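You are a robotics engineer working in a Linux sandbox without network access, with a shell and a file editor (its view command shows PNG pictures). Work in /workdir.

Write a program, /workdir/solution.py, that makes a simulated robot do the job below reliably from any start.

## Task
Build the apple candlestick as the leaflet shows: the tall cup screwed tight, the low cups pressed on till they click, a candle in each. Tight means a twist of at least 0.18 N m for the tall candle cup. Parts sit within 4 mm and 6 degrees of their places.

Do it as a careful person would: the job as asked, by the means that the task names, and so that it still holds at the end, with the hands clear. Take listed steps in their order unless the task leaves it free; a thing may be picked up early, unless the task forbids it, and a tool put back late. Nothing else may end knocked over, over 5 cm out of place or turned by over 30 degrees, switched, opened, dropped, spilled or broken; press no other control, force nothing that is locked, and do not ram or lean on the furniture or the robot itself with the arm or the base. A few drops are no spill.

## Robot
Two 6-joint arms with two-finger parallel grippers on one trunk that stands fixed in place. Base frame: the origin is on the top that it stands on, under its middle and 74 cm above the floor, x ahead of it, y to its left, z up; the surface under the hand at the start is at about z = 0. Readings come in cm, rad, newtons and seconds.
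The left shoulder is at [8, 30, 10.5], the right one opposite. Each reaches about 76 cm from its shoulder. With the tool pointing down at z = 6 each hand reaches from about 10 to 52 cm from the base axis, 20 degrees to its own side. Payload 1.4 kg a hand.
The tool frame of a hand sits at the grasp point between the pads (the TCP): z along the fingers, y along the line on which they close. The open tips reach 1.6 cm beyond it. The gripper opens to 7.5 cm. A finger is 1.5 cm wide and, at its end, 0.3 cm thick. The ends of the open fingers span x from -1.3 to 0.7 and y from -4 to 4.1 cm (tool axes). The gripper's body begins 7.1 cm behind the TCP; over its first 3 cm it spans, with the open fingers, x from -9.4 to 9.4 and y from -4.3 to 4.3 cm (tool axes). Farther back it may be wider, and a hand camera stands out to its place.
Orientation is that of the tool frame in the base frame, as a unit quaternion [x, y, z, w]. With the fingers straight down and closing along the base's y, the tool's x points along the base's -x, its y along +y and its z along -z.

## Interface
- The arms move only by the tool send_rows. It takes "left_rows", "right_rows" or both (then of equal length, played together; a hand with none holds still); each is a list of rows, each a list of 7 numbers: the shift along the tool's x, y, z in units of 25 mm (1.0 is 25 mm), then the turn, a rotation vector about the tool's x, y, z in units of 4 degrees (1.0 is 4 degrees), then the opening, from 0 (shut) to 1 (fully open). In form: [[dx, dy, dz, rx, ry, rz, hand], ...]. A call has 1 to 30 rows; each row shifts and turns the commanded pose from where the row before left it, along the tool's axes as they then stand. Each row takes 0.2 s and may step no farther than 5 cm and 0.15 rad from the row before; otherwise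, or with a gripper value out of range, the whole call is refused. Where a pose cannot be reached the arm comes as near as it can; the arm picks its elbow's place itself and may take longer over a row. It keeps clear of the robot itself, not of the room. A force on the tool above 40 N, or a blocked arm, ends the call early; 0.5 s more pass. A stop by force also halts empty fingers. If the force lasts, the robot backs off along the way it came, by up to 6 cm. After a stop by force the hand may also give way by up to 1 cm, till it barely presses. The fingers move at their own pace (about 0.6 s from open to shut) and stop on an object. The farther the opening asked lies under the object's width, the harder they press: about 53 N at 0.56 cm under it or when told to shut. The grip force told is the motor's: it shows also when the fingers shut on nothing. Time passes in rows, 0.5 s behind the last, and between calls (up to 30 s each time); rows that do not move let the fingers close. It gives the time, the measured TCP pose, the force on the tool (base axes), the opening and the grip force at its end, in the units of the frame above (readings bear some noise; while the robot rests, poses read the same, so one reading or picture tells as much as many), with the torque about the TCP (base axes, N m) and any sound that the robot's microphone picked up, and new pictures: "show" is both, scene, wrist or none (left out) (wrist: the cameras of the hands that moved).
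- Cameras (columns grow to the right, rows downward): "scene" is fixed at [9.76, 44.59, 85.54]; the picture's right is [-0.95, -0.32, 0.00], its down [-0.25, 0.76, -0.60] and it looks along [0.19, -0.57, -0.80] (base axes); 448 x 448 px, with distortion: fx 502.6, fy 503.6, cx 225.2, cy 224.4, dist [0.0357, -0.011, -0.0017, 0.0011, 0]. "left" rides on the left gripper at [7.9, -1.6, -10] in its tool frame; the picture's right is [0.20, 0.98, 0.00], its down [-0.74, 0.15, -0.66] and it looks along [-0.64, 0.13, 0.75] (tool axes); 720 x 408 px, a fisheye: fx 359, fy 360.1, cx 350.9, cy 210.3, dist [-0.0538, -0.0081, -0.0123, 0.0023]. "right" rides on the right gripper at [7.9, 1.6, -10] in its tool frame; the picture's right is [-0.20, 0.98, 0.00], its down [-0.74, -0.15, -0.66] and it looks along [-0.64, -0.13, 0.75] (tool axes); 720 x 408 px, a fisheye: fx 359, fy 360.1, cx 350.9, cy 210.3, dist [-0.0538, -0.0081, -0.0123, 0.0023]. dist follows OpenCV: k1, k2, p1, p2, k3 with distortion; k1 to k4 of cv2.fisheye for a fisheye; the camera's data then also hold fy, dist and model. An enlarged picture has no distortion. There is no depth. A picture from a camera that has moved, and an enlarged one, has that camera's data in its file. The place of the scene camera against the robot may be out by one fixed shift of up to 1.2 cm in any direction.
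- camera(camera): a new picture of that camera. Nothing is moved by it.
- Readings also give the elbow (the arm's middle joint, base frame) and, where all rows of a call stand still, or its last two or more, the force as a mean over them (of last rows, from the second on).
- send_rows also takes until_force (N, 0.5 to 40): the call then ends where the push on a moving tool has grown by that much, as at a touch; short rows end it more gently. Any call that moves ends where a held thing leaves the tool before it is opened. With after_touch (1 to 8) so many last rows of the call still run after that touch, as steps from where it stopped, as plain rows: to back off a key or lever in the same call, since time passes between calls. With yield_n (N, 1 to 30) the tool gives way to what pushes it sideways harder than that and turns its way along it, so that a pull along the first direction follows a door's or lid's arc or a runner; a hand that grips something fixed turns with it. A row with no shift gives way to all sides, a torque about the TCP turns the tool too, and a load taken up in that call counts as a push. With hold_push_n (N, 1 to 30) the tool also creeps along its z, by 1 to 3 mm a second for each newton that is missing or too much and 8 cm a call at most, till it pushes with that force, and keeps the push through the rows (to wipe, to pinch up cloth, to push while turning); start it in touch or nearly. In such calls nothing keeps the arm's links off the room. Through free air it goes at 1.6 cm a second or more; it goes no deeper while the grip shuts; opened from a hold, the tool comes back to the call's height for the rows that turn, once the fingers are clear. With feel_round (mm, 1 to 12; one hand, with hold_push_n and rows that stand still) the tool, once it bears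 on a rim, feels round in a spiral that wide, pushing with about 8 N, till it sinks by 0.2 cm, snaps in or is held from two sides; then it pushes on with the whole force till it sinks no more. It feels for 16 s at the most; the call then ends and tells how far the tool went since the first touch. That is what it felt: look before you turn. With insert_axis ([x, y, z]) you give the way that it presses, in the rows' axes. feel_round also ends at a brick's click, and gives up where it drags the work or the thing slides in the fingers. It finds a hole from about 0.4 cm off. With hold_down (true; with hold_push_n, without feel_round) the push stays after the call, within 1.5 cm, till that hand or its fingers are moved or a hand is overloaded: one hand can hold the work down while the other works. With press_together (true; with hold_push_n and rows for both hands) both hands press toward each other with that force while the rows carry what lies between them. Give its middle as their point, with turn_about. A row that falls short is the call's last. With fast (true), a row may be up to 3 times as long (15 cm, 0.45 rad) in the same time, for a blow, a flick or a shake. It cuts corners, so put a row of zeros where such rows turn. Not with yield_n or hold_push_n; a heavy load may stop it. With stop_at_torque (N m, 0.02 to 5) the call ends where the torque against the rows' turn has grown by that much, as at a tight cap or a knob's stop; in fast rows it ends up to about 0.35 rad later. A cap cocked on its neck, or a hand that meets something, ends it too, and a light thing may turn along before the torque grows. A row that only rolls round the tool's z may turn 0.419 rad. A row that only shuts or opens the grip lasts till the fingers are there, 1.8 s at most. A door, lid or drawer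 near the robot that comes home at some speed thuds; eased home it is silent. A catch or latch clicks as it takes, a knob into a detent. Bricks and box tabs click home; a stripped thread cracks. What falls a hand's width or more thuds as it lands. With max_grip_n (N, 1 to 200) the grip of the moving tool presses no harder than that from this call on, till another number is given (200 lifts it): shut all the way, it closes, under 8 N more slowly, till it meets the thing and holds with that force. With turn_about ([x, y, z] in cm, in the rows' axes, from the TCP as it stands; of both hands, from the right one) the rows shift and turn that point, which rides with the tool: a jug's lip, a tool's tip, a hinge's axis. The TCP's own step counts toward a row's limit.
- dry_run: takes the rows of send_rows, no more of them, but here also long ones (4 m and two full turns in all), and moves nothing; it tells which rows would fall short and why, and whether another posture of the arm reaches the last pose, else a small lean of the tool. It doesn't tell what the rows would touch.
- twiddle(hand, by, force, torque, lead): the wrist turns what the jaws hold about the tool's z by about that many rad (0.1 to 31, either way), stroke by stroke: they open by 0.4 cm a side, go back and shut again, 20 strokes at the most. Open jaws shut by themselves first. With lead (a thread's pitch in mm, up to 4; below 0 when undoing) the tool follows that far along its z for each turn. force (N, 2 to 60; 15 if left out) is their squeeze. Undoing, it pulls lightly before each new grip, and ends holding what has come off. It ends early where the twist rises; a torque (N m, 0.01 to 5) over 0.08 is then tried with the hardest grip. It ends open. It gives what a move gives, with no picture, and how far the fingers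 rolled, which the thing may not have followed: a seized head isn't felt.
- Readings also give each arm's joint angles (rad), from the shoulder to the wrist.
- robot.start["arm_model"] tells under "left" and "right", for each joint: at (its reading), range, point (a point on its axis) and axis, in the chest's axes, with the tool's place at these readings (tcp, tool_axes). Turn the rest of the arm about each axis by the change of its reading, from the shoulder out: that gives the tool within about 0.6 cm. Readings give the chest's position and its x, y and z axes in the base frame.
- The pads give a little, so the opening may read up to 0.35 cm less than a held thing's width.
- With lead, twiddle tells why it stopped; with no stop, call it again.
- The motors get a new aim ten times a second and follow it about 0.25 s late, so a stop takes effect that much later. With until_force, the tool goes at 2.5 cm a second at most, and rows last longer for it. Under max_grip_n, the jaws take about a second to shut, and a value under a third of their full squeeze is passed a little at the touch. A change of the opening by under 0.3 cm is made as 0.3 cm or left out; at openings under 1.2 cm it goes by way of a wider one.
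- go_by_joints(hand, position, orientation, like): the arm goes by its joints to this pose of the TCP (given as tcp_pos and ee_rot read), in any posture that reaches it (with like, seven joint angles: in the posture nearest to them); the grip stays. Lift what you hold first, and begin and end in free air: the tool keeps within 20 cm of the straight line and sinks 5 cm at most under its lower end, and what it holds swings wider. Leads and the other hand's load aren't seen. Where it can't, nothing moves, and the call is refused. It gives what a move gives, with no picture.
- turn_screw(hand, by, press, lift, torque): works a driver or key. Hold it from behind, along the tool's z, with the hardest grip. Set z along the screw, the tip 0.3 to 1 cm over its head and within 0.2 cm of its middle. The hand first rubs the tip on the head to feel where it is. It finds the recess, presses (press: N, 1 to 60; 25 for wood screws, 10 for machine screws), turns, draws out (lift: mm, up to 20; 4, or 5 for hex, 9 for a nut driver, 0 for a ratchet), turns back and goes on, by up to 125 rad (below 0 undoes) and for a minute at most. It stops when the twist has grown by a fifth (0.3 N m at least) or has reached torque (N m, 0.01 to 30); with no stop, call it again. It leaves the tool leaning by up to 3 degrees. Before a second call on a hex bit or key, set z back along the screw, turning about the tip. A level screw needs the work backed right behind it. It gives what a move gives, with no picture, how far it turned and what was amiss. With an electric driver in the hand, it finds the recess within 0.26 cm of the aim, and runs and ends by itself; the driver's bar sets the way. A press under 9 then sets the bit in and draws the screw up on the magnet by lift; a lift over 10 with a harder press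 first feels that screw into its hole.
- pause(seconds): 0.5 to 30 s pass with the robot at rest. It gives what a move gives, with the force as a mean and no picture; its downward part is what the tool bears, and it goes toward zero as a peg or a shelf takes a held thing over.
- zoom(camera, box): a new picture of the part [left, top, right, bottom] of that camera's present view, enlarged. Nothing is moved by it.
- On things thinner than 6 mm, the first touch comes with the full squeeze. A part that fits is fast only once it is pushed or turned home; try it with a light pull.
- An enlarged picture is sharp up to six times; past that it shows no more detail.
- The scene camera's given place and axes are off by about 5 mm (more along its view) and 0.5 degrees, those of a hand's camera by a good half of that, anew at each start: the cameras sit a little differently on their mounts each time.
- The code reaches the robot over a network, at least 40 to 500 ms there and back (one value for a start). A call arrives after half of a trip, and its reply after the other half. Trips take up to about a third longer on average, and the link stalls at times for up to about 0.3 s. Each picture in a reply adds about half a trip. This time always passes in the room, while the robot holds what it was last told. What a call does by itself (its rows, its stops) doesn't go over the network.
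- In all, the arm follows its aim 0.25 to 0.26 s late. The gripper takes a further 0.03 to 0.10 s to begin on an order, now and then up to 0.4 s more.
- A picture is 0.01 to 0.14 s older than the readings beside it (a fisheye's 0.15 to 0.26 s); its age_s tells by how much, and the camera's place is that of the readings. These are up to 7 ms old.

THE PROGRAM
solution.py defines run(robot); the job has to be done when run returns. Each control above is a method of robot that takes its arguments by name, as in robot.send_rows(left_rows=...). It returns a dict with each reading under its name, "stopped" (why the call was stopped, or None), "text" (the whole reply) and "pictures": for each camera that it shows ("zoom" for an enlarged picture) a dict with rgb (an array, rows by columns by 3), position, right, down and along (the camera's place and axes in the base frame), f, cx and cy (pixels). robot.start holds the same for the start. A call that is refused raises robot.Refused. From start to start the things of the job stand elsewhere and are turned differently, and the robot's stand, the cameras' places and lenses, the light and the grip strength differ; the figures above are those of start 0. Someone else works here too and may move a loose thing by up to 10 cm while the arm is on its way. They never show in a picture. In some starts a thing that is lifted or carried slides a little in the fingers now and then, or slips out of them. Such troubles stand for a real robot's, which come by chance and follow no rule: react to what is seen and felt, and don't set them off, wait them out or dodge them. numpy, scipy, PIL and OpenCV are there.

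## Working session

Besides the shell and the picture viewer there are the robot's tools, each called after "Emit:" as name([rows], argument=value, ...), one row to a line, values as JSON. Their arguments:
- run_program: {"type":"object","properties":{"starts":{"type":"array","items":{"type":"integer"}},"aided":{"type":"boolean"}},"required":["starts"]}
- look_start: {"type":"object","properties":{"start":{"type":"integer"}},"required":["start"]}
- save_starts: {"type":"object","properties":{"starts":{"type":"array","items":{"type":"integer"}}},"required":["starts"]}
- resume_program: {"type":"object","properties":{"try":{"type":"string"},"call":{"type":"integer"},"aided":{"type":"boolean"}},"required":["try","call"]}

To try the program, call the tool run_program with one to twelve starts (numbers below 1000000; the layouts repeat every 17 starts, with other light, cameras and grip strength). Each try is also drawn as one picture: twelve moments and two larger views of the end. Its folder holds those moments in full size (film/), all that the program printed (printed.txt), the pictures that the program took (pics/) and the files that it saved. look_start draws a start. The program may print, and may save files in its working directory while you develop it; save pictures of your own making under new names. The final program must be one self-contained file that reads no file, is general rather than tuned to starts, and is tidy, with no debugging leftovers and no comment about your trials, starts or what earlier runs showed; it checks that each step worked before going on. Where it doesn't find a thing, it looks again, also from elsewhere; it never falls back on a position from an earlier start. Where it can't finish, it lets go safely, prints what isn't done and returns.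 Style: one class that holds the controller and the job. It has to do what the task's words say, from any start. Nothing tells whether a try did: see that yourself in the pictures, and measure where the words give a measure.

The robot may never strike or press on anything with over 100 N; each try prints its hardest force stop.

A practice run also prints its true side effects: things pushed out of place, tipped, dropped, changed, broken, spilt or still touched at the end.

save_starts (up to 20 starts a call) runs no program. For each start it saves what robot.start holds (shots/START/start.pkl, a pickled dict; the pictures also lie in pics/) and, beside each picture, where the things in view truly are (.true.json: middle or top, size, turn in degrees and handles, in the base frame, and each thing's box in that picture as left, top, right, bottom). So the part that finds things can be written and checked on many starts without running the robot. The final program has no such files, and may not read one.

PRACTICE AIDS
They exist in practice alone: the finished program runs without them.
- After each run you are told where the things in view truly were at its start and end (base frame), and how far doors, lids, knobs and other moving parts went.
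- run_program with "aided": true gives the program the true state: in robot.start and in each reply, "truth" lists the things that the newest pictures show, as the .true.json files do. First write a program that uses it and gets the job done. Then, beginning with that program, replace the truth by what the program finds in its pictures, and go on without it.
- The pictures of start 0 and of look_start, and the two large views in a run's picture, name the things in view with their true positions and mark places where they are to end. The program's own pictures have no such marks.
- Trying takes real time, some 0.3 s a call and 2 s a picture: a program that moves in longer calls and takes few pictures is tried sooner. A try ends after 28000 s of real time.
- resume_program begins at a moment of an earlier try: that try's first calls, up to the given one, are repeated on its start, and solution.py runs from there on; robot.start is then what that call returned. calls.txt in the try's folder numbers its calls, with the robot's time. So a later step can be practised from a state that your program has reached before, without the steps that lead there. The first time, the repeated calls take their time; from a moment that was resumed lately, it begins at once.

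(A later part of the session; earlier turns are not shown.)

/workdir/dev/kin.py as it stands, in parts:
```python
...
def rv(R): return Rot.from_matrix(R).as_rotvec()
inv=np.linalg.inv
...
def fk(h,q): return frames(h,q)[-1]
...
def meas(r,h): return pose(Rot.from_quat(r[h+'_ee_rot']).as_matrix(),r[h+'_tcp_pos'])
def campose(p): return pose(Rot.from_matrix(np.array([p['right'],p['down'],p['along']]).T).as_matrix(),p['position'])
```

```bash
cd /workdir
mkdir -p src; cat > src/00_geometry.py <<'E'
"""Builds the apple candlestick with two arms.

The arms first calibrate themselves from their own pictures. Every part is then found by fitting
its outline in the hand cameras, taken with a planned grasp, lined up by sight and checked in place.
Lengths are in cm, angles in rad, forces in N and torques in N m; poses are 4 x 4 matrices.
"""
from itertools import combinations, product
from types import SimpleNamespace as Record

import cv2
import numpy as np
from numpy.linalg import inv, norm
from scipy import ndimage
from scipy.linalg import block_diag
from scipy.spatial import ConvexHull
from scipy.spatial.transform import Rotation

DEG = np.pi / 180
X, Y, Z = np.eye(3)


# ---------------------------------------------------------------- geometry

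def unit(v):
    return v / np.maximum(norm(v, axis=-1, keepdims=True), 1e-12)


def skew(v):
    return np.cross(np.eye(3), np.asarray(v, float)[..., None, :])


def spin(axis, angle):
    """Rotation matrices about a unit axis."""
    k, angle = skew(axis), np.asarray(angle, float)[..., None, None]
    return np.eye(3) + np.sin(angle) * k + (1 - np.cos(angle)) * (k @ k)


def rot(vector):
    return spin(unit(vector), norm(vector, axis=-1))


def rotvec(matrix):
    matrix = matrix[..., :3, :3]
    return Rotation.from_matrix(matrix.reshape(-1, 3, 3)).as_rotvec().reshape(matrix.shape[:-1])


def angle_between(a, b):
    return np.arccos(np.clip((unit(a) * unit(b)).sum(-1), -1, 1))


def turn_onto(a, b):
    """The least rotation that takes direction a to direction b."""
    axis = np.cross(a, b)
    if norm(axis) < 1e-9:
        axis = np.cross(a, X if abs(a[0]) < 0.9 else Y)
    return spin(unit(axis), angle_between(a, b))


def pose(turn=np.eye(3), at=(0, 0, 0)):
    turn, at = np.asarray(turn, float), np.asarray(at, float)
    out = np.zeros(np.broadcast_shapes(turn.shape[:-2], at.shape[:-1]) + (4, 4))
    out[..., :3, :3], out[..., :3, 3], out[..., 3, 3] = turn, at, 1
    return out


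def shifted(frame, by):
    return pose(at=by) @ frame


def apply(frame, points):
    """Points (n x 3) of a frame, or of each of many frames, in the frame's parent."""
    return np.asarray(points) @ np.swapaxes(frame[..., :3, :3], -1, -2) + frame[..., None, :3, 3]


def heading(v):
    return np.arctan2(v[..., 1], v[..., 0])


def wrap(angle, period=2 * np.pi):
    return (angle + period / 2) % period - period / 2


E
cat > src/10_kinematics.py <<'E'
# ---------------------------------------------------------------- the arms' kinematics

SIDE = {"left": 1, "right": -1}
JOINT_AXES = np.array([Z, Y, Y, Y, -Z, X])
JOINT_STEPS = np.array([[6, 0, 10.5], [2, 0, 0], [0, 0, 26.4], [24.5, 0, 6], [7.4, 0, 0], [0, 0, 0]])
TOOL = pose([[0, 0, 1], [0, 1, 0], [-1, 0, 0]], [16.63, 0, -4.4])
JOINT_LOW = np.array([-2.55, -1.536, -1.536, -1.536, -1.536, -2.059])
JOINT_HIGH = np.array([2.55, 2.059, 1.483, 1.536, 1.536, 2.059])
STIFFNESS = np.array([80, 80, 80, 10, 10, 10])
FRICTION_LAG = np.array([0.30, 0.52, 0.48, 0.42, 0.40, 0.42]) * DEG
LINK_MASSES = [(1, 1.3, [0, 0, 13]), (2, 1.0, [12, 0, 5]), (3, 0.85, [6.7, 0, 0]), (5, 0.7, [8, 0, 0])]

# An arm's errors: six joint offsets, the give of its large and of its small joints under load
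# (rad per N m), and the turn and shift of its camera on the mount.
ERROR_MEAN = np.array([0] * 6 + [0.001, 0.008] + [0] * 6)
ERROR_SPREAD = np.array([0.04, 0.01, 0.02, 0.06, 0.06, 0.06, 0.0005, 0.006] + [0.005] * 3 + [0.35] * 3)
JOINT_PLAY = np.array([0.15, 0.05, 0.05, 0.12, 0.15, 0.12]) * DEG


def link_frames(side, q):
    """Frames of the six links and of the tool, for one or many sets of joint angles."""
    q = np.asarray(q, float)
    steps = pose(spin(JOINT_AXES, q), JOINT_STEPS)
    frames = [pose(at=[0, 30 * side, 0]) @ steps[..., 0, :, :]]
    for k in range(1, 6):
        frames.append(frames[-1] @ steps[..., k, :, :])
    return np.stack(frames + [frames[-1] @ TOOL], axis=-3)


def forward(side, q):
    return link_frames(side, q)[..., 6, :, :]


def inverse(side, tool):
    """Joint angles for one or many tool poses; not a number where the arm is too short."""
    wrist = tool @ inv(TOOL)
    at = wrist[..., :3, 3] - JOINT_STEPS[0] - [0, 30 * side, 0]
    swing = heading(at)
    turn = spin(Z, -swing) @ wrist[..., :3, :3]
    pitch = wrap(np.arctan2(-turn[..., 2, 0], turn[..., 0, 0]) - 2) + 2
    yaw = -np.arcsin(np.clip(turn[..., 1, 0], -1, 1))
    roll = np.arctan2(-turn[..., 1, 2], turn[..., 1, 1])
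    out = norm(at[..., :2], axis=-1) - JOINT_STEPS[1, 0] - JOINT_STEPS[4, 0] * np.cos(pitch)
    up = at[..., 2] + JOINT_STEPS[4, 0] * np.sin(pitch)
    upper, fore, span = JOINT_STEPS[2, 2], norm(JOINT_STEPS[3]), np.hypot(out, up)
    cosine = (upper ** 2 + span ** 2 - fore ** 2) / (2 * upper * span)
    shoulder = np.arctan2(out, up) - np.arccos(np.where(abs(cosine) < 1, cosine, np.nan))
    reach = (np.arctan2(upper * np.cos(shoulder) - up, out - upper * np.sin(shoulder))
             + np.arctan2(JOINT_STEPS[3, 2], JOINT_STEPS[3, 0]))
    return np.stack([swing, shoulder, reach - shoulder, pitch - reach, yaw, roll], axis=-1)


def joint_room(q):
    """How far the joints are from their ends and the arm from being stretched out."""
    room = np.minimum(q - JOINT_LOW, JOINT_HIGH - q).min(-1)
    return np.nan_to_num(np.minimum(room, q[..., 2] + 1.0), nan=-1)


def jacobian(side, q, point):
    """The motion of a point of the tool (cm) and the tool's turn, for each joint's turn."""
    frames = link_frames(side, q)[..., :6, :, :]
    axes = (frames[..., :3, :3] @ JOINT_AXES[:, :, None])[..., 0]
    lever = np.asarray(point)[..., None, :] - frames[..., :3, 3]
    return np.swapaxes(np.concatenate([np.cross(axes, lever), axes], -1), -1, -2)


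def joint_error(side, q, errors):
    """By how much the joints truly stand off their motors' readings."""
    frames = link_frames(side, q)
    axes = (frames[..., :6, :3, :3] @ JOINT_AXES[:, :, None])[..., 0]
    load = 0
    for link, mass, centre in LINK_MASSES:
        lever = apply(frames[..., link, :, :], [centre]) - frames[..., :6, :3, 3]
        load = load + (np.cross(lever, -0.098 * mass * Z) * axes).sum(-1) * (np.arange(6) <= link)
    return errors[..., :6] + np.repeat(errors[..., 6:8], 3, axis=-1) * load


def camera_mount(nominal, errors):
    return nominal @ pose(rot(errors[..., 8:11]), errors[..., 11:14])


def leaning(towards, lean, roll=0):
    """Tool axes with the fingers tipped from straight down towards a heading, then rolled."""
    return spin(Z, towards) @ spin(-Y, lean) @ np.diag([-1, 1, -1]) @ spin(Z, roll)


E
cat > src/50_calibration.py <<'E'
    # ------------------------------------------------------------ calibration

    def features(self, view):
        """Rays and descriptors of the view's landmarks, leaving out the robot's arms."""
        grey = cv2.cvtColor(view.rgb, cv2.COLOR_RGB2GRAY)
        sift = cv2.SIFT_create(1800, contrastThreshold=0.015, enable_precise_upscale=True)
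        found, words = sift.detectAndCompute(grey, cv2.erode(view.valid, np.ones((15, 15))))
        if not found:
            return np.zeros((0, 2)), np.zeros((0, 128), np.float32)
        rays = (np.array([point.pt for point in found]) - view.centre) / view.f
        far = apply(view.pose, 200 * np.c_[rays, np.ones(len(rays))])
        keep = ~hidden(view.pose[:3, 3], far, view.robot, grow=0.5)
        return rays[keep], np.sqrt(words / words.sum(1, keepdims=True))[keep]

    def landmark_tracks(self, views):
        """Sightings (view, landmark, ray) of the landmarks that several views share."""
        features = [self.features(view) for view in views]
        parent = {}

        def root(key):
            while parent.setdefault(key, key) != key:
                key = parent[key]
            return key

        for i, j in combinations(range(len(views)), 2):
            (rays_i, words_i), (rays_j, words_j) = features[i], features[j]
            if min(len(rays_i), len(rays_j)) < 20:
                continue
            likeness = words_i @ words_j.T
            a, b = np.arange(len(rays_i)), likeness.argmax(1)
            best, mutual = likeness[a, b], likeness.argmax(0)[b] == a
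            likeness[a, b] = 0
            good = mutual & (1 - best < 0.55 * (1 - likeness.max(1)))
            out_i = unit(np.c_[rays_i[a], np.ones(len(a))]) @ views[i].pose[:3, :3].T
            out_j = unit(np.c_[rays_j[b], np.ones(len(a))]) @ views[j].pose[:3, :3].T
            across = unit(np.cross(views[i].pose[:3, 3] - views[j].pose[:3, 3], out_i))
            good &= abs((across * out_j).sum(1)) < 0.25
            a, b = a[good], b[good]
            if len(a) < 14:
                continue
            _, agree = cv2.findEssentialMat(rays_i[a], rays_j[b], np.eye(3), cv2.USAC_FAST, 0.999, 0.003)
            if agree is not None and agree.sum() >= 12:
                for k in np.flatnonzero(agree):
                    parent[root((i, a[k]))] = root((j, b[k]))
        groups = {}
        for key in list(parent):
            groups.setdefault(root(key), []).append(key)
        tracks = [group for group in groups.values() if 3 <= len(group) == len({i for i, _ in group})]
        return [(i, n, features[i][0][k]) for n, track in enumerate(tracks) for i, k in track]

    def camera_model(self, views, unknowns):
        """The views' camera poses and their derivatives by the scaled errors and joint plays."""
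        count = len(ERROR_MEAN)
        poses, slopes = [], np.zeros((len(views), 6, len(unknowns)))
        for i, view in enumerate(views):
            own = np.r_[np.arange(count) + count * (view.arm.side < 0), 2 * count + 6 * i + np.arange(6)]
            trial = unknowns[own] + 1e-3 * np.eye(len(own) + 1, len(own), -1)
            errors = ERROR_MEAN + trial[:, :count] * ERROR_SPREAD
            q = view.motors + joint_error(view.arm.side, view.motors, errors) + trial[:, count:] * JOINT_PLAY
            camera = forward(view.arm.side, q) @ camera_mount(view.arm.mount, errors)
            change = np.c_[rotvec(inv(camera[0]) @ camera[1:]), camera[1:, :3, 3] - camera[0, :3, 3]]
            slopes[i][:, own] = change.T / 1e-3
            poses.append(camera[0])
        return np.array(poses), slopes.reshape(-1, len(unknowns))

    def calibrate(self, views):
        """Bundle adjustment of both arms' errors. Tells whether the views were enough for it."""
        sightings = self.landmark_tracks(views)
        if len(sightings) < 300:
            return False
        seen_in, mark, rays = (np.array(column) for column in zip(*sightings))
        first = np.unique(mark, return_index=True)[1]
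        marks = np.c_[rays[first], np.full(len(first), 0.02)]
        homes = np.array([view.pose for view in views])[seen_in[first]]
        home, count = homes[mark], len(ERROR_MEAN)
        unknowns = np.zeros(2 * count + 6 * len(views))

        def summed(index, values, size):
            out = np.zeros((size,) + values.shape[1:])
            np.add.at(out, index, values)
            return out

        for step in range(32):
            scale = max(0.0015, 0.1 * 0.78 ** step)
            poses, chain = self.camera_model(views, unknowns)
            back = poses[seen_in, :3, :3].transpose(0, 2, 1)
            basis = back @ np.stack([home[:, :3, 0], home[:, :3, 1], home[:, :3, 3] - poses[seen_in, :3, 3]], 2)
            point = (basis @ marks[mark, :, None] + back @ home[:, :3, 2:3])[..., 0]
            point[:, 2] = np.maximum(point[:, 2], 0.05)
            miss = point[:, :2] / point[:, 2:] - rays
            weight = (1 + (miss ** 2).sum(1) / scale ** 2) ** (-0.5 if step < 20 else -1) / scale
            lens = projection_slope(point) * weight[:, None, None]
            by_mark = lens @ basis
            by_view = lens @ np.concatenate([skew(point), -back * marks[mark, 2, None, None]], 2)
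            pull = (miss * weight[:, None])[:, :, None]
            mark_pull = summed(mark, (by_mark * pull).sum(1), len(marks))
            view_pull = summed(seen_in, (by_view * pull).sum(1), len(views))
            mark_give = inv(summed(mark, by_mark.transpose(0, 2, 1) @ by_mark, len(marks)) + np.diag([10, 10, 1e4]))
            view_hold = block_diag(*summed(seen_in, by_view.transpose(0, 2, 1) @ by_view, len(views)))
            link = np.zeros((len(views), len(marks), 6, 3))
            link[seen_in, mark] = by_view.transpose(0, 2, 1) @ by_mark
            eased, link = (m.transpose(0, 2, 1, 3).reshape(6 * len(views), -1) for m in (link @ mark_give, link))
            hold = chain.T @ (view_hold - eased @ link.T) @ chain + np.eye(len(unknowns))
            change = -np.linalg.solve(hold, chain.T @ (view_pull.ravel() - eased @ mark_pull.ravel()) + unknowns)
            unknowns += change
            marks -= (mark_give @ (mark_pull + (link.T @ (chain @ change)).reshape(-1, 3))[:, :, None])[..., 0]
            marks[:, 2] = np.clip(marks[:, 2], -0.0005, 0.15)

        fits = norm(miss, axis=1) < 0.004
        for arm, found in zip(self.arms, unknowns[:2 * count].reshape(2, count)):
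            arm.errors = ERROR_MEAN + found * ERROR_SPREAD
            self.update_arm(arm)
        for view, camera in zip(views, poses):
            view.pose, view.robot = camera, self.robot_bodies(view.postures)
        near = (np.bincount(mark, fits) >= 3) & (marks[:, 2] > 0.01)
        local = np.c_[marks[near, :2], np.ones(near.sum())] / marks[near, 2:]
        self.landmarks = apply(homes[near], local[:, None])[:, 0]
        doubt = np.sqrt(np.diag(inv(hold)))[:2 * count].reshape(2, count) * ERROR_SPREAD
        self.note("calib", len(marks), fits.mean(), np.bincount(seen_in, fits).astype(int), "doubt", doubt[:, :6] / DEG, doubt[:, 11:], "play", unknowns[2 * count:].reshape(-1, 6).std(0), *[(a.errors[:11] / DEG, a.errors[11:]) for a in self.arms])
        return fits.mean() > 0.6 and doubt[:, :6].max() < 0.6 * DEG

E
cat > /tmp/a.py <<'E'
import sys;sys.path.insert(0,'/workdir/dev')
from kin import *
d=pickle.load(open(f'/workdir/shots/1/start.pkl','rb'))
C=inv(meas(d,'right'))@campose(d['pictures']['right'])
rng=np.random.default_rng(0)
P=np.array([[x,y,z,1] for x,y,z in [(0,1,2),(0,-1,2),(-9.4,5,-7),(-9.4,-5,-7),(10,4,-8),(10,-4,-8)]]).T
cand=[]
while len(cand)<5000:
    q=rng.uniform([-0.5,-1.0,-0.9,0.5,-1.2,-1.9],[1.5,0.7,0.8,1.40,1.2,1.9])
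    F=frames('right',q);T=F[-1];c=T@C
    if c[2,2]>-0.1:continue
    p=np.c_[(T@P)[:3],F[3][:3,3],F[4][:3,3]]
    if p[2].min()<22 or p[0].max()>43 or p[1].max()>8 or c[2,3]>42 or np.hypot(p[0]+1,p[1]).min()<15 or p[0].min()<8:continue
    if np.hypot(p[0,:6]-6,p[1,:6]+30).min()<12:continue
    cand.append((q,c))
G=np.array([[x,y,2.5] for x in range(0,56,4) for y in range(-48,49,4) if np.hypot(x-6,abs(y)-30)>8 and (x>14 or abs(y)<25)]);n0=len(G)
mir=[int(np.argmin(np.abs(G-g*[1,-1,1]).sum(1))) for g in G]
L=np.array([[55+z*.3,y,z] for y in range(-20,21,5) for z in (3,10,18)])
def vis(q,c,G,dn=-0.5):
    d=G-c[:3,3];n=np.linalg.norm(d,axis=1);d=d/n[:,None];l=d@c[:3,:3];th=np.arccos(l[:,2]);u=l[:,:2]/np.linalg.norm(l[:,:2],axis=1)[:,None]*th[:,None]
    ok=(th<0.88)&(u[:,1]>-0.53)&(u[:,1]<np.minimum(0.35,-0.2+1.1*abs(u[:,0])))&(n<62)&(d[:,2]<dn)
    F=frames('right',q)
    for t in np.linspace(-.3,1,8):
        b=F[1][:3,3]*(1-t)+F[2][:3,3]*t-c[:3,3];s=np.clip(d@b,0,n);ok&=np.linalg.norm(d*s[:,None]-b,axis=1)>5
    return ok*np.minimum(1,(40/n)**2),d
V=[vis(*x,G) for x in cand];W=np.array([min(1,(vis(*x,L,0)[0]>0).mean()*2) for x in cand])
def jac(q,c):
    J=[]
    for k in range(12):
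        e=np.zeros(12);e[k]=1e-4
        n=fk('right',q+e[:6])@C@pose(rot(e[6:9]),e[9:]*30)
        J.append(np.r_[rv(n[:3,:3]@c[:3,:3].T)*30,n[:3,3]-c[:3,3]]/1e-4)
    g=np.zeros((6,7));g[:3,:3]=30*np.eye(3);g[3:,:3]=np.cross(np.eye(3),c[:3,3]).T;g[3:,3:6]=30*np.eye(3);g[3:,6]=c[:3,3]
    J=np.c_[np.array(J).T,g];return J.T@J
I=np.array([jac(*x) for x in cand])*W[:,None,None]**2;H=np.eye(19)*3
M=np.array([ok[:,None,None]*(np.eye(3)-d[:,:,None]*d[:,None,:]) for ok,d in V]);S=np.diag([1,-1,1]);M=M+S@M[:,mir]@S;A=np.tile(np.eye(3)*0.1,(len(G),1,1));sel=[]
for k in range(13*3):
    if k>=13:i=sel.pop(0);A-=M[i];H-=I[i]
    sc=-(np.linalg.det(A+M)**-0.25).mean(1)*45+np.linalg.slogdet(H+I)[1]
    i=sc.argmax();sel.append(i);A+=M[i];H+=I[i]
cnt=sum((V[i][0]>0).astype(int) for i in sel);cnt=cnt+cnt[mir];print(np.bincount(cnt),G[(cnt<3)&(G[:,1]<=0)][:,:2].tolist())
park=np.array([-0.4,-0.6,0.1,1.3,0,0])
def cost(s):
    Q=np.array([park]+[cand[i][0] for i in s]+[park]);return np.linalg.norm(np.diff(Q,axis=0),axis=1).sum()
for k in range(20000):
    a,b=sorted(rng.integers(0,14,2));t=sel[:a]+sel[a:b][::-1]+sel[b:]
    if cost(t)<cost(sel)+0.3*(1-k/15000)*rng.random():sel=t
out=[]
for i in sel:cur=cand[i][0];out.append(cur.round(2).tolist());print(cur.round(2),cand[i][1][:3,3].round(0),cand[i][1][:3,2].round(2),W[i].round(1))
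Q=np.array([park]+out+[park]);print([round(min((fk('right',a+(b-a)*u)@P)[2].min() for u in np.linspace(0,1,10)),1).item() for a,b in zip(Q,Q[1:])])
pickle.dump(out,open('/workdir/dev/survey.pkl','wb'))
E
time python3 /tmp/a.py; grep -h -o '"candlestick leaflet"[^}]*' shots/*/pics/*.true.json | cut -c23-130 | sort -u
```

```text
[ 0  0  2 12 26 26 64 48 38 30 17  6  8  6 11  2  0  2] [[16.0, -48.0]]
[-0.43 -0.29  0.04  1.32 -0.1  -0.75] [ 17. -42.  30.] [ 0.93  0.03 -0.36] 1.0
[-0.32 -0.93  0.64  0.91 -0.58 -1.74] [ 22. -42.  28.] [ 0.53  0.84 -0.14] 1.0
[ 0.57 -0.34  0.4   1.25  0.87 -1.79] [ 30. -30.  38.] [ 0.29 -0.   -0.96] 0.9
[ 1.01  0.04  0.09  1.3   0.83 -1.8 ] [ 33. -12.  37.] [ 0.16  0.05 -0.99] 1.0
[ 1.19  0.19 -0.04  1.23  1.13 -1.89] [29. -2. 40.] [ 0.41 -0.06 -0.91] 1.0
[ 0.93 -0.63  0.53  1.37  1.04 -1.43] [ 20. -31.  39.] [ 0.56  0.19 -0.81] 1.0
[ 1.02 -0.78  0.41  1.34  0.4  -0.97] [ 17. -33.  31.] [ 0.36  0.82 -0.45] 1.0
[ 1.17  0.06 -0.3   1.36  0.13 -0.07] [ 14. -11.  30.] [ 0.52  0.77 -0.38] 1.0
[ 0.81 -0.06 -0.3   1.38  0.32  1.49] [20. -1. 36.] [ 0.76 -0.45 -0.48] 1.0
[ 0.25  0.14 -0.07  1.39 -0.79  1.44] [33. -9. 38.] [ 0.04  0.08 -1.  ] 1.0
[ 0.25  0.14 -0.07  1.39 -0.79  1.44] [33. -9. 38.] [ 0.04  0.08 -1.  ] 1.0
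[-0.18 -0.61  0.52  1.33 -1.04  1.42] [ 19. -20.  40.] [ 0.32  0.26 -0.91] 1.0
[ 0.51 -0.74  0.43  1.14  0.16  1.3 ] [ 14. -13.  30.] [ 0.78 -0.44 -0.44] 0.9
[22.8, 22.8, 19.8, 22.0, 22.0, 22.4, 22.6, 22.6, 23.2, 22.3, 22.4, 22.4, 21.0, 22.2]
 "centre": [55.0, -8.8, 13.3], "size": [42.0, 19.3, 26.5], "yaw": -97.0, "tilt": 0, "foot_top_z": [0.0, 26.5
 "centre": [57.4, 15.2, 13.3], "size": [42.0, 19.3, 26.5], "yaw": -93.0, "tilt": 0, "foot_top_z": [0.0, 26.5
real	0m36.840s
user	0m35.400s
sys	0m0.947s
```

```bash
cd /workdir
cat > src/05_solids.py <<'E'
def convex(points):
    """A convex solid, kept as its corners, its faces' planes and a sphere round it."""
    points = np.asarray(points, float)
    planes = ConvexHull(points).equations
    planes = planes[np.unique(planes.round(3), axis=0, return_index=True)[1]]
    centre = (points.min(0) + points.max(0)) / 2
    return Record(points=points, planes=planes, centre=centre, radius=norm(points - centre, axis=1).max())


def box(low, high):
    return convex(list(product(*zip(low, high))))


def ring(radius, height, count):
    angle = (np.arange(count) + 0.5) * 2 * np.pi / count
    return np.c_[radius * np.cos(angle), radius * np.sin(angle), np.full(count, height)]


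def turned(profile, count=16):
    """A convex solid of revolution from (radius, height) pairs."""
    return convex(np.vstack([ring(radius, height, count) for radius, height in profile]))


def moved(solids, frame):
    back = inv(frame)
    return [Record(points=apply(frame, solid.points), planes=solid.planes @ back, radius=solid.radius,
                   centre=frame[:3, :3] @ solid.centre + frame[:3, 3]) for solid in solids]


def distance(points, solids, far=8.0):
    """Roughly how far each point is outside the solids (never too much), up to `far`."""
    flat = points.reshape(-1, 3)
    out = np.full(len(flat), far)
    low, high, square = flat.min(0), flat.max(0), (flat ** 2).sum(1)
    for solid in solids:
        reach = solid.radius + far
        if norm(solid.centre - np.clip(solid.centre, low, high)) < reach:
            near = np.flatnonzero(square - flat @ (2 * solid.centre) < reach ** 2 - solid.centre @ solid.centre)
            out[near] = np.minimum(out[near], (solid.planes[:, :3] @ flat[near].T + solid.planes[:, 3:]).max(0))
    return out.reshape(points.shape[:-1])


def hidden(eye, points, solids, grow=0.0):
    """Which points the solids, grown by some length, hide from the eye."""
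    out = np.zeros(len(points), bool)
    if not solids or not len(points):
        return out
    rays = points - eye
    centres = np.array([solid.centre for solid in solids]) - eye
    along = np.clip(unit(rays) @ centres.T, 0, None)
    near = (centres ** 2).sum(1) - along ** 2 < np.array([solid.radius + 2 * abs(grow) for solid in solids]) ** 2
    for k in np.flatnonzero(near.any(0)):
        planes = solids[k].planes
        speed = rays[near[:, k]] @ planes[:, :3].T + 1e-12
        cut = (grow - planes[:, :3] @ eye - planes[:, 3]) / speed
        enter, leave = np.where(speed < 0, cut, 0).max(1), np.where(speed > 0, cut, 1).min(1)
        out[near[:, k]] |= np.maximum(enter, 0) < np.minimum(leave, 1)
    return out


def projection_slope(points):
    """The derivative of (x / z, y / z) by each point."""
    out = np.zeros((len(points), 2, 3))
    out[:, 0, 0] = out[:, 1, 1] = 1 / points[:, 2]
    out[:, :, 2] = -points[:, :2] / points[:, 2:] ** 2
    return out


def project(view, points):
    """Pixels and depths of points in a view."""
    local = (points - view.pose[:3, 3]) @ view.pose[:3, :3]
    return local[..., :2] / np.maximum(local[..., 2:], 1e-3) * view.f + view.centre, local[..., 2]


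def sample(image, pixels):
    """The image's values at an (n, m, 2) array of pixels; zero outside it."""
    return cv2.remap(image, np.clip(pixels, -9, 9999).astype(np.float32), None, cv2.INTER_LINEAR)


E
cat > src/15_robot_shape.py <<'E'
CAMERA_MOUNT = {"left": pose(rot(np.array([-0.5995, -0.4885, 1.3038])), [7.9, -1.6, -10]),
                "right": pose(rot(np.array([-0.5148, -0.6330, 1.6897])), [7.9, 1.6, -10])}
PARK = np.array([-0.4, -0.6, 0.1, 1.3, 0, 0])
SURVEY = np.array([
    [-0.43, -0.29, 0.04, 1.32, -0.10, -0.75], [-0.32, -0.85, 0.45, 1.00, -0.58, -1.74],
    [0.57, -0.34, 0.40, 1.25, 0.87, -1.79], [1.01, 0.04, 0.09, 1.30, 0.83, -1.80],
    [1.19, 0.19, -0.04, 1.23, 1.13, -1.89], [0.93, -0.63, 0.53, 1.37, 1.04, -1.43],
    [1.02, -0.78, 0.41, 1.34, 0.40, -0.97], [1.06, -0.13, -0.11, 1.38, -0.24, -1.78],
    [1.17, 0.06, -0.30, 1.36, 0.13, -0.07], [0.81, -0.06, -0.30, 1.38, 0.32, 1.49],
    [0.25, 0.14, -0.07, 1.39, -0.79, 1.44], [-0.18, -0.61, 0.52, 1.33, -1.04, 1.42],
    [0.51, -0.74, 0.43, 1.14, 0.16, 1.30]])
ARM_SOLIDS = [(0, turned([(5.5, -10.5), (5.5, 4)], 8)), (1, turned([(5, 0), (5, 30)], 8)),
              (2, box([-3, -4, -3], [28, 4, 10])), (3, box([-3, -4, -3], [11, 4, 9])),
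              (4, box([-4, -3, -3], [9, 3, 3])), (6, box([-9, -4.5, -10], [0, 4.5, -6.5]))]
CAMERA_SOLIDS = [box([-1.7, -1.7, -3], [1.7, 1.7, 0])]
FINGER_SOLIDS = [convex([[-1.3, 0, 1.6], [0.7, 0, 1.6], [-1.3, .4, 1.6], [.7, .4, 1.6], [-7, 0, -7], [1, 0, -7], [-7, 2.5, -7], [1, 2.5, -4]])]


E
cat > src/40_motion.py <<'E'
class Setback(Exception):
    """A step didn't work out; it may be tried again."""


class CandlestickBuilder:
    """The controller of both arms, and the job."""

    def __init__(self, robot):
        self.robot = robot
        self.random = np.random.default_rng(0)
        self.arms = [Record(name=name, side=side, mount=CAMERA_MOUNT[name], lens=robot.start["pictures"][name],
                            errors=ERROR_MEAN, opening=1.0, command=None, held=None, grip=None)
                     for name, side in SIDE.items()]
        self.parts = []
        self.furniture = []
        self.landmarks = np.zeros((0, 3))
        self.heard = ""
        self.read(robot.start)

    # ------------------------------------------------------------ readings and motion

    def read(self, reply):
        for arm in self.arms:
            turn = Rotation.from_quat(reply[arm.name + "_ee_rot"]).as_matrix()
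            arm.motors = inverse(arm.side, pose(turn, reply[arm.name + "_tcp_pos"]))
            arm.width = reply[arm.name + "_gripper_width"]
            arm.force = np.array(reply[arm.name + "_contact_force"])
            arm.torque = np.array(reply[arm.name + "_torque"])
            self.update_arm(arm)
        return reply

    def update_arm(self, arm):
        arm.q = arm.motors + joint_error(arm.side, arm.motors, arm.errors)
        arm.tool = forward(arm.side, arm.q)
        if arm.held:
            arm.held.pose = arm.tool @ arm.grip

    def other(self, arm):
        return self.arms[arm is self.arms[0]]

    def motors_for(self, arm, q):
        """The motors' angles at which the joints truly stand at q."""
        return q - joint_error(arm.side, q - arm.errors[:6], arm.errors)

    def mirrored(self, arm, q):
        """A posture of the right arm, for either arm."""
        return q * np.where([1, 0, 0, 0, 1, 1], -arm.side, 1)

    def take_command(self, arm):
        """Makes the commanded pose known again, by commanding the pose at which the hand is."""
        arm.command = arm.motors
        tool = forward(arm.side, arm.motors)
        try:
            self.read(self.robot.go_by_joints(hand=arm.name, position=tool[:3, 3].tolist(),
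                                              orientation=Rotation.from_matrix(tool[:3, :3]).as_quat().tolist()))
        except self.robot.Refused as refusal:
            self.note("refused", refusal)
            pass

    def play(self, arm, commands, rest=1, **options):
        """Sends one row for each set of motor angles, and some rows of rest."""
        if arm.command is None:
            self.take_command(arm)
        commands = np.clip(np.reshape(commands, (-1, 6)), JOINT_LOW + 0.01, JOINT_HIGH - 0.01)
        commands = np.vstack([arm.command, commands])
        commands = np.vstack([commands] + [commands[-1]] * rest)
        tools = forward(arm.side, commands)
        steps = inv(tools[:-1]) @ tools[1:]
        rows = np.c_[steps[:, :3, 3] / 2.5, rotvec(steps) / (4 * DEG), np.full(len(steps), arm.opening)]
        for chunk in np.array_split(rows, -(-len(rows) // 30)):
            reply = self.read(self.robot.send_rows(**{arm.name + "_rows": chunk.tolist()}, **options))
            self.heard += reply["text"]
            if reply["stopped"] or "out of reach" in reply["text"]:
                arm.command = None
                raise Setback(f"the {arm.name} arm stopped short: {reply['stopped'] or 'out of reach'}")
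        arm.command = commands[-1]

    def follow(self, arm, path, pace=1.0, rest=1):
        """Leads the joints from where they are through the given true angles, allowing for friction."""
        path = np.vstack([arm.motors, self.motors_for(arm, np.reshape(path, (-1, 6)))])
        lengths = norm(np.diff(path, axis=0) * [1.7, 1.7, 1.5, 1, 1, 1], axis=1)
        lengths = np.maximum(lengths, abs(np.diff(path, axis=0)).sum(1) * 0.9)
        marks = np.r_[0, np.cumsum(lengths + 1e-9)]
        count = int(marks[-1] / (0.11 * pace)) + 3
        speed = np.minimum(np.minimum(np.arange(count) + 1, count - np.arange(count)), 3)
        along = np.r_[0, np.cumsum(speed)] / speed.sum() * marks[-1]
        motors = np.stack([np.interp(along, marks, column) for column in path.T], 1)
        lead = np.zeros(6) if arm.command is None else arm.command - arm.motors
        commands = []
        for before, after in zip(motors, motors[1:]):
            most = np.maximum(FRICTION_LAG, abs(lead) - 0.01)
            lead = np.clip(lead + 3 * (after - before), -most, most)
            commands.append(after + lead)
        self.play(arm, commands, rest)

    def set_opening(self, arm, width, **options):
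        arm.opening = float(np.clip(width / 7.5, 0, 1))
        self.play(arm, [], rest=2, **options)

    # ------------------------------------------------------------ pictures

    def arm_solids(self, arm, q, width, camera=True):
        frames = link_frames(arm.side, q)
        solids = [moved([solid], frames[link])[0] for link, solid in ARM_SOLIDS]
        for sign in (1, -1):
            solids += moved(FINGER_SOLIDS, frames[6] @ pose(np.diag([1, sign, 1]), sign * width / 2 * Y))
        return solids + (moved(CAMERA_SOLIDS, frames[6] @ arm.mount) if camera else [])

    def robot_bodies(self, postures):
        """Both arms as solids, as they stood when a picture was taken."""
        return [solid for arm, (motors, width, looking) in zip(self.arms, postures) for solid in
                self.arm_solids(arm, motors + joint_error(arm.side, motors, arm.errors), width, not looking)]

    def camera_pose(self, arm):
        return arm.tool @ camera_mount(arm.mount, arm.errors)

    def make_view(self, arm, rgb, f, centre, valid):
        postures = [(each.motors, each.width, each is arm) for each in self.arms]
        return Record(arm=arm, rgb=rgb, f=f, centre=np.array(centre, float), valid=valid, motors=arm.motors,
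                      pose=self.camera_pose(arm), postures=postures, robot=self.robot_bodies(postures), maps={})

    def wide_view(self, arm):
        """The hand camera's whole picture, with its distortion taken out."""
        picture = self.robot.camera(camera=arm.name)["pictures"][arm.name]
        lens = np.array([[picture["f"], 0, picture["cx"]], [0, picture["fy"], picture["cy"]], [0, 0, 1]])
        flat = np.array([[400.0, 0, 520], [0, 400, 380], [0, 0, 1]])
        maps = cv2.fisheye.initUndistortRectifyMap(lens, np.array(picture["dist"], float), np.eye(3), flat,
                                                   (1040, 660), cv2.CV_32FC1)
        rgb = cv2.remap(picture["rgb"], *maps, cv2.INTER_CUBIC)
        valid = cv2.remap(np.ones(picture["rgb"].shape[:2], np.uint8), *maps, cv2.INTER_NEAREST)
        valid &= cv2.circle(np.zeros_like(valid), (520, 380), 600, 1, -1)
        return self.make_view(arm, rgb, flat[0, 0], flat[:2, 2], cv2.erode(valid, np.ones((7, 7))))

    def close_view(self, arm, point, radius):
        """An enlarged picture of a ball of that radius round the point."""
        camera, lens = self.camera_pose(arm), arm.lens
        local = (point - camera[:3, 3]) @ camera[:3, :3]
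        off_axis = angle_between(local, Z)
        bent = off_axis * (1 + np.dot(lens["dist"], off_axis ** np.array([2, 4, 6, 8])))
        pixel = unit(local[:2]) * bent * lens["f"] + [lens["cx"], lens["cy"]]
        half = max(lens["f"] * np.arctan(radius / norm(local)), 45)
        if half > 190 or off_axis + half / lens["f"] > 1.0:
            return self.wide_view(arm)
        pixel = np.clip(pixel, half, np.array(lens["rgb"].shape[1::-1]) - half)
        corners = [int(round(value)) for value in np.r_[pixel - half, pixel + half]]
        picture = self.robot.zoom(camera=arm.name, box=corners)["pictures"]["zoom"]
        return self.make_view(arm, picture["rgb"], picture["f"], [picture["cx"], picture["cy"]],
                              np.ones(picture["rgb"].shape[:2], np.uint8))

E
cat > dev/build.py <<'E'
"""build.py [devfile]: src/* (+ dev/harness.py + devfile) -> solution.py ; always writes dev/lib.py (src + harness)"""
import sys,glob,re
src=''.join(open(f).read() for f in sorted(glob.glob('/workdir/src/*.py')))
lib=src+'\n'+open('/workdir/dev/harness.py').read()
open('/workdir/dev/lib.py','w').write(lib)
if len(sys.argv)>1 and sys.argv[1]=='lib': pass
elif len(sys.argv)>1: open('/workdir/solution.py','w').write(lib+'\n'+open(sys.argv[1]).read())
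else:
    out=''.join(l for l in src.splitlines(True) if not l.strip().startswith('self.note('))
    compile(out,'s','exec');open('/workdir/solution.py','w').write(out.rstrip()+'\n')
E
cat > dev/harness.py <<'E'
import pickle,time,traceback,os,sys
np.set_printoptions(precision=2,suppress=True,linewidth=200)
def _f(x):
    if isinstance(x,(float,np.floating)):return f'{x:.2f}'
    if isinstance(x,(tuple,list)):return '('+' '.join(_f(y) for y in x)+')'
    return str(x)
class Proxy:
    def __init__(s,robot,owner,n=0): s.r=robot;s.o=owner;s.n=n;s.Refused=robot.Refused;s.start=robot.start;s.clock=0;s.truth=robot.start.get('truth')
    def __getattr__(s,name):
        f=getattr(s.r,name)
        def g(**k):
            s.n+=1
            r=f(**k);s.clock=r.get('clock',s.clock);s.truth=r.get('truth',s.truth)
            for t in r['text'].split('\n'):
                if not t.startswith(('left_','right_','chest','clock','taken')) and 'joints allow' not in t and 'times; it has' not in t: s.o.note('  TEXT',t)
            return r
        return g
class Dev(CandlestickBuilder):
    out=None;nview=0
    def __init__(s,robot):
        s.t0=time.time();s.out=open('log.txt','w',buffering=1);s.vf=open('views.pkl','wb')
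        super().__init__(Proxy(robot,s))
    def note(s,*a):
        if s.out is None: print(*map(_f,a))
        else: print(f'[{s.robot.n} {s.robot.clock:.0f}s {time.time()-s.t0:.0f}r]',*map(_f,a),file=s.out)
    def make_view(s,*a):
        v=super().make_view(*a)
        if s.out is not None:
            v.n=s.robot.n
            d={k:x for k,x in vars(v).items() if k not in('arm','robot','maps','rgb','valid')};d['hand']=v.arm.name
            d['jpg']=cv2.imencode('.jpg',v.rgb[:,:,::-1],[cv2.IMWRITE_JPEG_QUALITY,96,cv2.IMWRITE_JPEG_SAMPLING_FACTOR,cv2.IMWRITE_JPEG_SAMPLING_FACTOR_444])[1];d['vpng']=cv2.imencode('.png',v.valid)[1]
            d['parts']=[(p.kind,p.pose.copy()) for p in s.parts if p.pose is not None]
            pickle.dump(d,s.vf);s.vf.flush()
        return v
def offline(start=0):
    b=Dev.__new__(Dev);r=Record(start=pickle.load(open(f'/workdir/shots/{start}/start.pkl','rb')),Refused=KeyError)
    CandlestickBuilder.__init__(b,r);return b
def load_views(b,d,sel=None):
    o={};f=open(d+'/views.pkl','rb')
    while True:
        try:x=pickle.load(f)
        except (EOFError,pickle.UnpicklingError):return o
        if sel is not None and x['n'] not in sel:continue
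        v=Record(**x);v.arm=b.arms[x['hand']=='right'];v.rgb=cv2.imdecode(v.jpg,1)[:,:,::-1].copy();v.valid=cv2.imdecode(v.vpng,0);v.maps={};v.robot=b.robot_bodies(v.postures);o[v.n]=v
def guarded(b,f):
    try:f()
    except Exception:
        b.note(traceback.format_exc());print(traceback.format_exc()[-600:])
    b.out.close();b.vf.close()
E
cat > dev/t1.py <<'E'
def run(robot):
    b=Dev(robot)
    def job():
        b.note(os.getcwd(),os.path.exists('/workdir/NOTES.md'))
        L,R=b.arms;V=[]
        for a in b.arms:
            b.follow(a,[inverse(a.side,pose(leaning(0,20*DEG),[39,30*a.side,20])),b.mirrored(a,PARK)]);b.set_opening(a,0)
        for a in b.arms:
            for q in SURVEY:
                b.follow(a,b.mirrored(a,q),rest=3);V.append(b.wide_view(a))
            b.follow(a,b.mirrored(a,PARK))
        b.note(b.calibrate(V));pickle.dump([a.errors for a in b.arms],open('err.pkl','wb'))
        b.follow(L,inverse(1,pose(leaning(-70*DEG,25*DEG),[30,6,27])))
        for hd,ln,rl,g in [(20,45,0,7.5),(20,45,0,0),(20,65,90,7.5),(20,65,90,3),(20,65,45,7.5),(20,65,-45,7.5),(20,65,-90,7.5),(75,60,0,7.5),(100,80,0,7.5),(100,80,0,0),(-20,45,0,7.5)]:
            R.opening=g/7.5;b.follow(R,inverse(-1,pose(leaning(hd*DEG,ln*DEG,rl*DEG),[40,-14,24])),rest=5)
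            b.close_view(L,apply(R.tool,[[0,0,-5]])[0],12);b.close_view(R,R.tool[:3,3],6.5)
        b.wide_view(L)
        for T in (pose(leaning(50*DEG,38*DEG),[33,-8,22]),pose(leaning(10*DEG,38*DEG),[38,-14,17])):
            goal=inverse(-1,T);up=inverse(-1,shifted(T,1.5*Z))-goal;far=np.sign(up)*np.maximum(abs(up),1.0*DEG)
            for name,d in (('lift',up),('wig',far),('direct',0*up)):
                b.follow(R,inverse(-1,shifted(T,[-2,-2,4])));bias=np.zeros(6)
                for k in range(6):
                    if name!='direct':b.follow(R,[goal+bias+d,goal+bias],pace=0.25)
                    else:b.follow(R,goal,pace=0.25)
                    b.note(name,R.tool[:3,3]-T[:3,3],(R.q-goal)/DEG);bias+=(goal-R.q)*(1 if k==0 else 0.6)
                b.follow(R,inverse(-1,shifted(T,-0.5*Z)),pace=0.25);b.note(' down',R.tool[:3,3]-T[:3,3])
    guarded(b,job)
E
python3 dev/build.py dev/t1.py
```

```text
(no output)
```

Emit:
run_program(starts=[5,6])

```text
start 5: the program ran to its end; ended at 380 s after 150 calls; force stops 0; side effects: none; picture: runs/007_start5/film.png
truly, at the start (base frame, cm): candlestick foot middle [32.7, 12.5, 9.1], turned -88.0 degrees; red apple bead middle [17.6, 17.7, 3.5], turned -53.0 degrees; long candle arm middle [38.5, 32.7, 2.5], turned -88.0 degrees; yellow apple bead middle [9.0, 8.2, 2.3], turned -101.0 degrees; short candle arm middle [31.5, 32.5, 2.5], turned -88.0 degrees; short candle middle [33.7, -1.5, 6.2], turned -88.0 degrees; short candle middle [33.9, -7.0, 6.2], turned -88.0 degrees; short candle middle [34.0, -12.4, 6.2], turned -88.0 degrees; short candle middle [39.8, -4.0, 6.2], turned -88.0 degrees; short candle middle [40.0, -9.4, 6.2], turned -88.0 degrees; tall candle cup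 middle [34.0, -17.7, 2.9], turned -179.0 degrees; low candle cup middle [28.1, 0.9, 2.9], turned -88.0 degrees; low candle cup middle [38.5, 1.8, 2.9], turned 165.0 degrees; low candle cup middle [20.2, -16.5, 2.9], turned -70.0 degrees; low candle cup middle [39.5, -17.5, 2.9], turned 5.0 degrees; candlestick work board middle [30.7, 12.5, 1.5], turned -88.0 degrees
truly, at the end (base frame, cm): candlestick foot middle [32.7, 12.5, 9.1], turned -88.0 degrees; red apple bead middle [17.6, 17.7, 3.5], turned -53.0 degrees; long candle arm middle [38.5, 32.7, 2.5], turned -88.0 degrees; yellow apple bead middle [9.0, 8.2, 2.3], turned -101.0 degrees; short candle arm middle [31.5, 32.5, 2.5], turned -88.0 degrees; short candle middle [33.7, -1.5, 6.2], turned -88.0 degrees; short candle middle [33.9, -7.0, 6.2], turned -88.0 degrees; short candle middle [34.0, -12.4, 6.2], turned -88.0 degrees; short candle middle [39.8, -4.0, 6.2], turned -88.0 degrees; short candle middle [40.0, -9.4, 6.2], turned -88.0 degrees; tall candle cup middle [34.0, -17.7, 2.9], turned -179.0 degrees; low candle cup middle [28.1, 0.9, 2.9], turned -88.0 degrees; low candle cup middle [38.5, 1.8, 2.9], turned 165.0 degrees; low candle cup middle [20.2, -16.5, 2.9], turned -70.0 degrees; low candle cup middle [39.5, -17.5, 2.9], turned 5.0 degrees; candlestick work board middle [30.7, 12.5, 1.5], turned -88.0 degrees

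start 6: the program ran to its end; ended at 409 s after 151 calls; force stops 0; side effects: none; picture: runs/007_start6/film.png
truly, at the start (base frame, cm): candlestick foot middle [34.0, 6.5, 9.1], turned 85.0 degrees; red apple bead middle [14.7, 22.1, 2.3], turned -104.0 degrees; long candle arm middle [45.5, 29.7, 2.5], turned 89.0 degrees; yellow apple bead middle [27.9, 44.0, 2.7], turned -178.0 degrees; short candle arm middle [37.5, 27.0, 2.5], turned -90.0 degrees; short candle middle [38.5, -7.0, 6.2], turned -90.0 degrees; short candle middle [38.5, -12.5, 6.2], turned -90.0 degrees; short candle middle [38.5, -18.0, 6.2], turned -90.0 degrees; short candle middle [44.5, -9.7, 6.2], turned -90.0 degrees; short candle middle [44.5, -15.2, 6.2], turned -90.0 degrees; tall candle cup middle [31.6, -12.6, 2.9], turned -75.0 degrees; low candle cup middle [33.0, -4.5, 2.9], turned -90.0 degrees; low candle cup middle [44.7, -4.5, 2.9], turned -177.0 degrees; low candle cup middle [52.2, -17.4, 1.7], turned 2.0 degrees; low candle cup middle [25.1, -26.7, 1.8], turned 177.0 degrees; candlestick work board middle [36.0, 7.0, 1.5], turned -90.0 degrees
truly, at the end (base frame, cm): candlestick foot middle [34.0, 6.5, 9.1], turned 85.0 degrees; red apple bead middle [14.7, 22.1, 2.3], turned -104.0 degrees; long candle arm middle [45.5, 29.7, 2.5], turned 89.0 degrees; yellow apple bead middle [27.9, 44.0, 2.7], turned -178.0 degrees; short candle arm middle [37.5, 27.0, 2.5], turned -90.0 degrees; short candle middle [38.5, -7.0, 6.2], turned -90.0 degrees; short candle middle [38.5, -12.5, 6.2], turned -90.0 degrees; short candle middle [38.5, -18.0, 6.2], turned -90.0 degrees; short candle middle [44.5, -9.7, 6.2], turned -90.0 degrees; short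 candle middle [44.5, -15.2, 6.2], turned -90.0 degrees; tall candle cup middle [31.6, -12.6, 2.9], turned -75.0 degrees; low candle cup middle [33.0, -4.5, 2.9], turned -90.0 degrees; low candle cup middle [44.7, -4.5, 2.9], turned -177.0 degrees; low candle cup middle [52.2, -17.4, 1.7], turned 2.0 degrees; low candle cup middle [25.1, -26.7, 1.8], turned 177.0 degrees; candlestick work board middle [36.0, 7.0, 1.5], turned -90.0 degrees
```

```bash
cd /workdir; cat runs/007_start5/log.txt; head -8 runs/007_start6/log.txt
```

```text
[0 0s 0r] /workdir/runs/007_start5 True
[62 165s 148r] calib 861 0.88 [131 155  71 200 271 235 181   0 126 219 180 248 187 165 120 154 266 318 166 180   0 170 152 255 315  97] doubt [[0.1  0.14 0.24 0.23 0.07 0.29]
 [0.1  0.14 0.25 0.23 0.07 0.29]] [[0.06 0.04 0.06]
 [0.07 0.03 0.06]] play [1.2  0.77 0.72 1.18 0.97 0.96] ([ 2.76  0.36 -0.85  0.43 -1.33  2.17  0.08  0.18  0.04  0.22  0.16] [ 0.25  0.02 -0.29]) ([ 2.11 -0.84 -0.4  -6.79 -1.43  4.47  0.15  0.05 -0.07  0.1   0.04] [ 0.44 -0.44 -0.1 ])
[62 165s 148r] True
[104 260s 238r] lift [-0.19  0.04 -0.14] [ 0.25 -0.16  0.38 -0.03  0.05  0.1 ]
[105 264s 241r] lift [ 0.09 -0.16  0.04] [-0.34 -0.13  0.06 -0.04 -0.1  -0.06]
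[106 267s 243r] lift [-0.01  0.14 -0.05] [ 0.27  0.25 -0.16  0.04  0.12 -0.16]
[107 271s 246r] lift [ 0.05 -0.14  0.06] [-0.34 -0.08 -0.06  0.12 -0.23 -0.03]
[108 274s 248r] lift [-0.07  0.05  0.02] [ 0.28 -0.04 -0.02  0.05  0.34  0.16]
[109 278s 251r] lift [ 0.04 -0.05  0.03] [-0.32 -0.04 -0.   -0.01 -0.51 -0.19]
[110 280s 252r]  down [-0.18 -0.03 -0.64]
[112 285s 256r] wig [-0.22  0.04 -0.11] [ 0.3  -0.3   0.5  -0.12  0.09  0.15]
[113 289s 258r] wig [ 0.16 -0.09 -0.02] [-0.35  0.25 -0.23  0.11 -0.22 -0.31]
[114 292s 260r] wig [ 0.02  0.03 -0.02] [-0.03  0.47 -0.57  0.55 -0.09  0.  ]
[115 296s 263r] wig [-0.03 -0.05  0.02] [ 0.04 -0.33  0.36 -0.28  0.25  0.35]
[116 299s 265r] wig [ 0.1  -0.1   0.01] [-0.2  -0.05  0.06 -0.09  0.01 -0.21]
[117 302s 267r] wig [-0.2   0.25  0.  ] [ 0.39  0.12 -0.16  0.17 -0.32 -0.08]
[118 304s 268r]  down [-0.07 -0.07 -0.6 ]
[120 310s 273r] direct [-0.17 -0.03 -0.13] [ 0.11 -0.11  0.27  0.15 -0.05 -0.02]
[121 311s 273r] direct [ 0.01 -0.03 -0.14] [-0.08  0.    0.28 -0.17 -0.03  0.07]
[122 313s 274r] direct [-0.   -0.03 -0.14] [ 0.13  0.02  0.23 -0.1   0.4   0.15]
[123 314s 276r] direct [-0.09 -0.07 -0.19] [-0.18  0.03  0.25  0.14 -0.43 -0.21]
[124 315s 277r] direct [-0.13  0.04 -0.19] [0.24 0.02 0.27 0.02 0.19 0.31]
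[125 317s 278r] direct [-0.06 -0.01 -0.16] [ 0.01  0.1   0.13  0.1  -0.1  -0.11]
[126 318s 279r]  down [-0.13 -0.14 -0.59]
[128 325s 284r] lift [-0.18  0.03 -0.23] [ 0.1   0.05  0.27  0.18 -0.17  0.14]
[129 328s 286r] lift [ 0.11 -0.16  0.21] [-0.1  -0.19 -0.12 -0.04  0.43 -0.  ]
[130 332s 288r] lift [-0.12  0.04 -0.06] [-0.05  0.12 -0.18  0.43 -0.51 -0.18]
[131 335s 290r] lift [-0.01 -0.04  0.13] [ 0.21 -0.08 -0.17  0.18  0.5  -0.15]
[132 338s 292r] lift [ 0.01  0.08 -0.07] [-0.11  0.11  0.01 -0.05 -0.32  0.51]
[133 340s 294r] lift [ 0.07 -0.15  0.09] [-0.16 -0.14  0.01 -0.06  0.2  -0.09]
[134 342s 295r]  down [-0.23  0.07 -0.66]
[136 348s 299r] wig [-0.2   0.05 -0.11] [ 0.32 -0.06  0.17  0.25  0.23  0.22]
[137 351s 302r] wig [ 0.04 -0.13  0.03] [-0.43 -0.27  0.27 -0.3  -0.56 -0.39]
[138 355s 304r] wig [-0.05  0.07  0.1 ] [ 0.27  0.01 -0.23  0.27  0.37  0.33]
[139 358s 306r] wig [ 0.05 -0.05  0.04] [-0.14  0.05 -0.14  0.07 -0.11 -0.08]
[140 361s 308r] wig [ 0.03  0.04 -0.03] [-0.06  0.39 -0.46  0.41 -0.24 -0.14]
[141 364s 310r] wig [ 0.09 -0.22 -0.07] [-0.23 -0.19  0.43 -0.41  0.24 -0.29]
[142 366s 312r]  down [-0.27  0.24 -0.51]
[144 371s 316r] direct [-0.17 -0.01 -0.16] [-0.12  0.06  0.06  0.37 -0.48  0.13]
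[145 373s 317r] direct [-0.17  0.13 -0.21] [ 0.19  0.16  0.12  0.2  -0.22  0.24]
[146 374s 318r] direct [-0.05 -0.11 -0.13] [-0.12 -0.1   0.32 -0.09 -0.02 -0.05]
[147 376s 319r] direct [-0.11 -0.01 -0.09] [ 0.15 -0.06  0.19  0.06  0.12 -0.17]
[148 377s 320r] direct [-0.05 -0.02 -0.08] [-0.03 -0.03  0.14  0.02 -0.02  0.26]
[149 378s 321r] direct [-0.03 -0.03 -0.08] [ 0.01 -0.06  0.22 -0.1   0.08  0.04]
[150 380s 322r]  down [-0.07 -0.03 -0.65]
[0 0s 0r] /workdir/runs/007_start6 True
[62 176s 153r] calib 864 0.91 [153 183 160 200 254 285 207   0 144 214 127 320 221 120  88  86 207 288 270 137   0 219 216 235 318 140] doubt [[0.11 0.16 0.29 0.25 0.07 0.29]
 [0.11 0.16 0.29 0.25 0.07 0.29]] [[0.06 0.05 0.08]
 [0.07 0.04 0.07]] play [0.86 0.46 0.39 0.55 0.51 0.53] ([ 0.77 -0.25 -0.03  2.86 -0.95 -1.97  0.09  0.23  0.09  0.07  0.05] [-0.04  0.17  0.28]) ([ 0.28 -0.19 -0.13  0.48 -1.82 -3.13  0.07  0.07 -0.39  0.01 -0.01] [-0.07 -0.08 -0.54])
[62 176s 153r] True
[105 283s 249r] lift [-0.16  0.05 -0.2 ] [ 0.17 -0.04  0.38 -0.04 -0.05  0.19]
[106 287s 252r] lift [ 0.22 -0.09 -0.02] [-0.08  0.19 -0.13 -0.12  0.54  0.03]
[107 290s 254r] lift [-0.08 -0.01 -0.02] [-0.11 -0.21  0.3  -0.14 -0.4  -0.11]
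```

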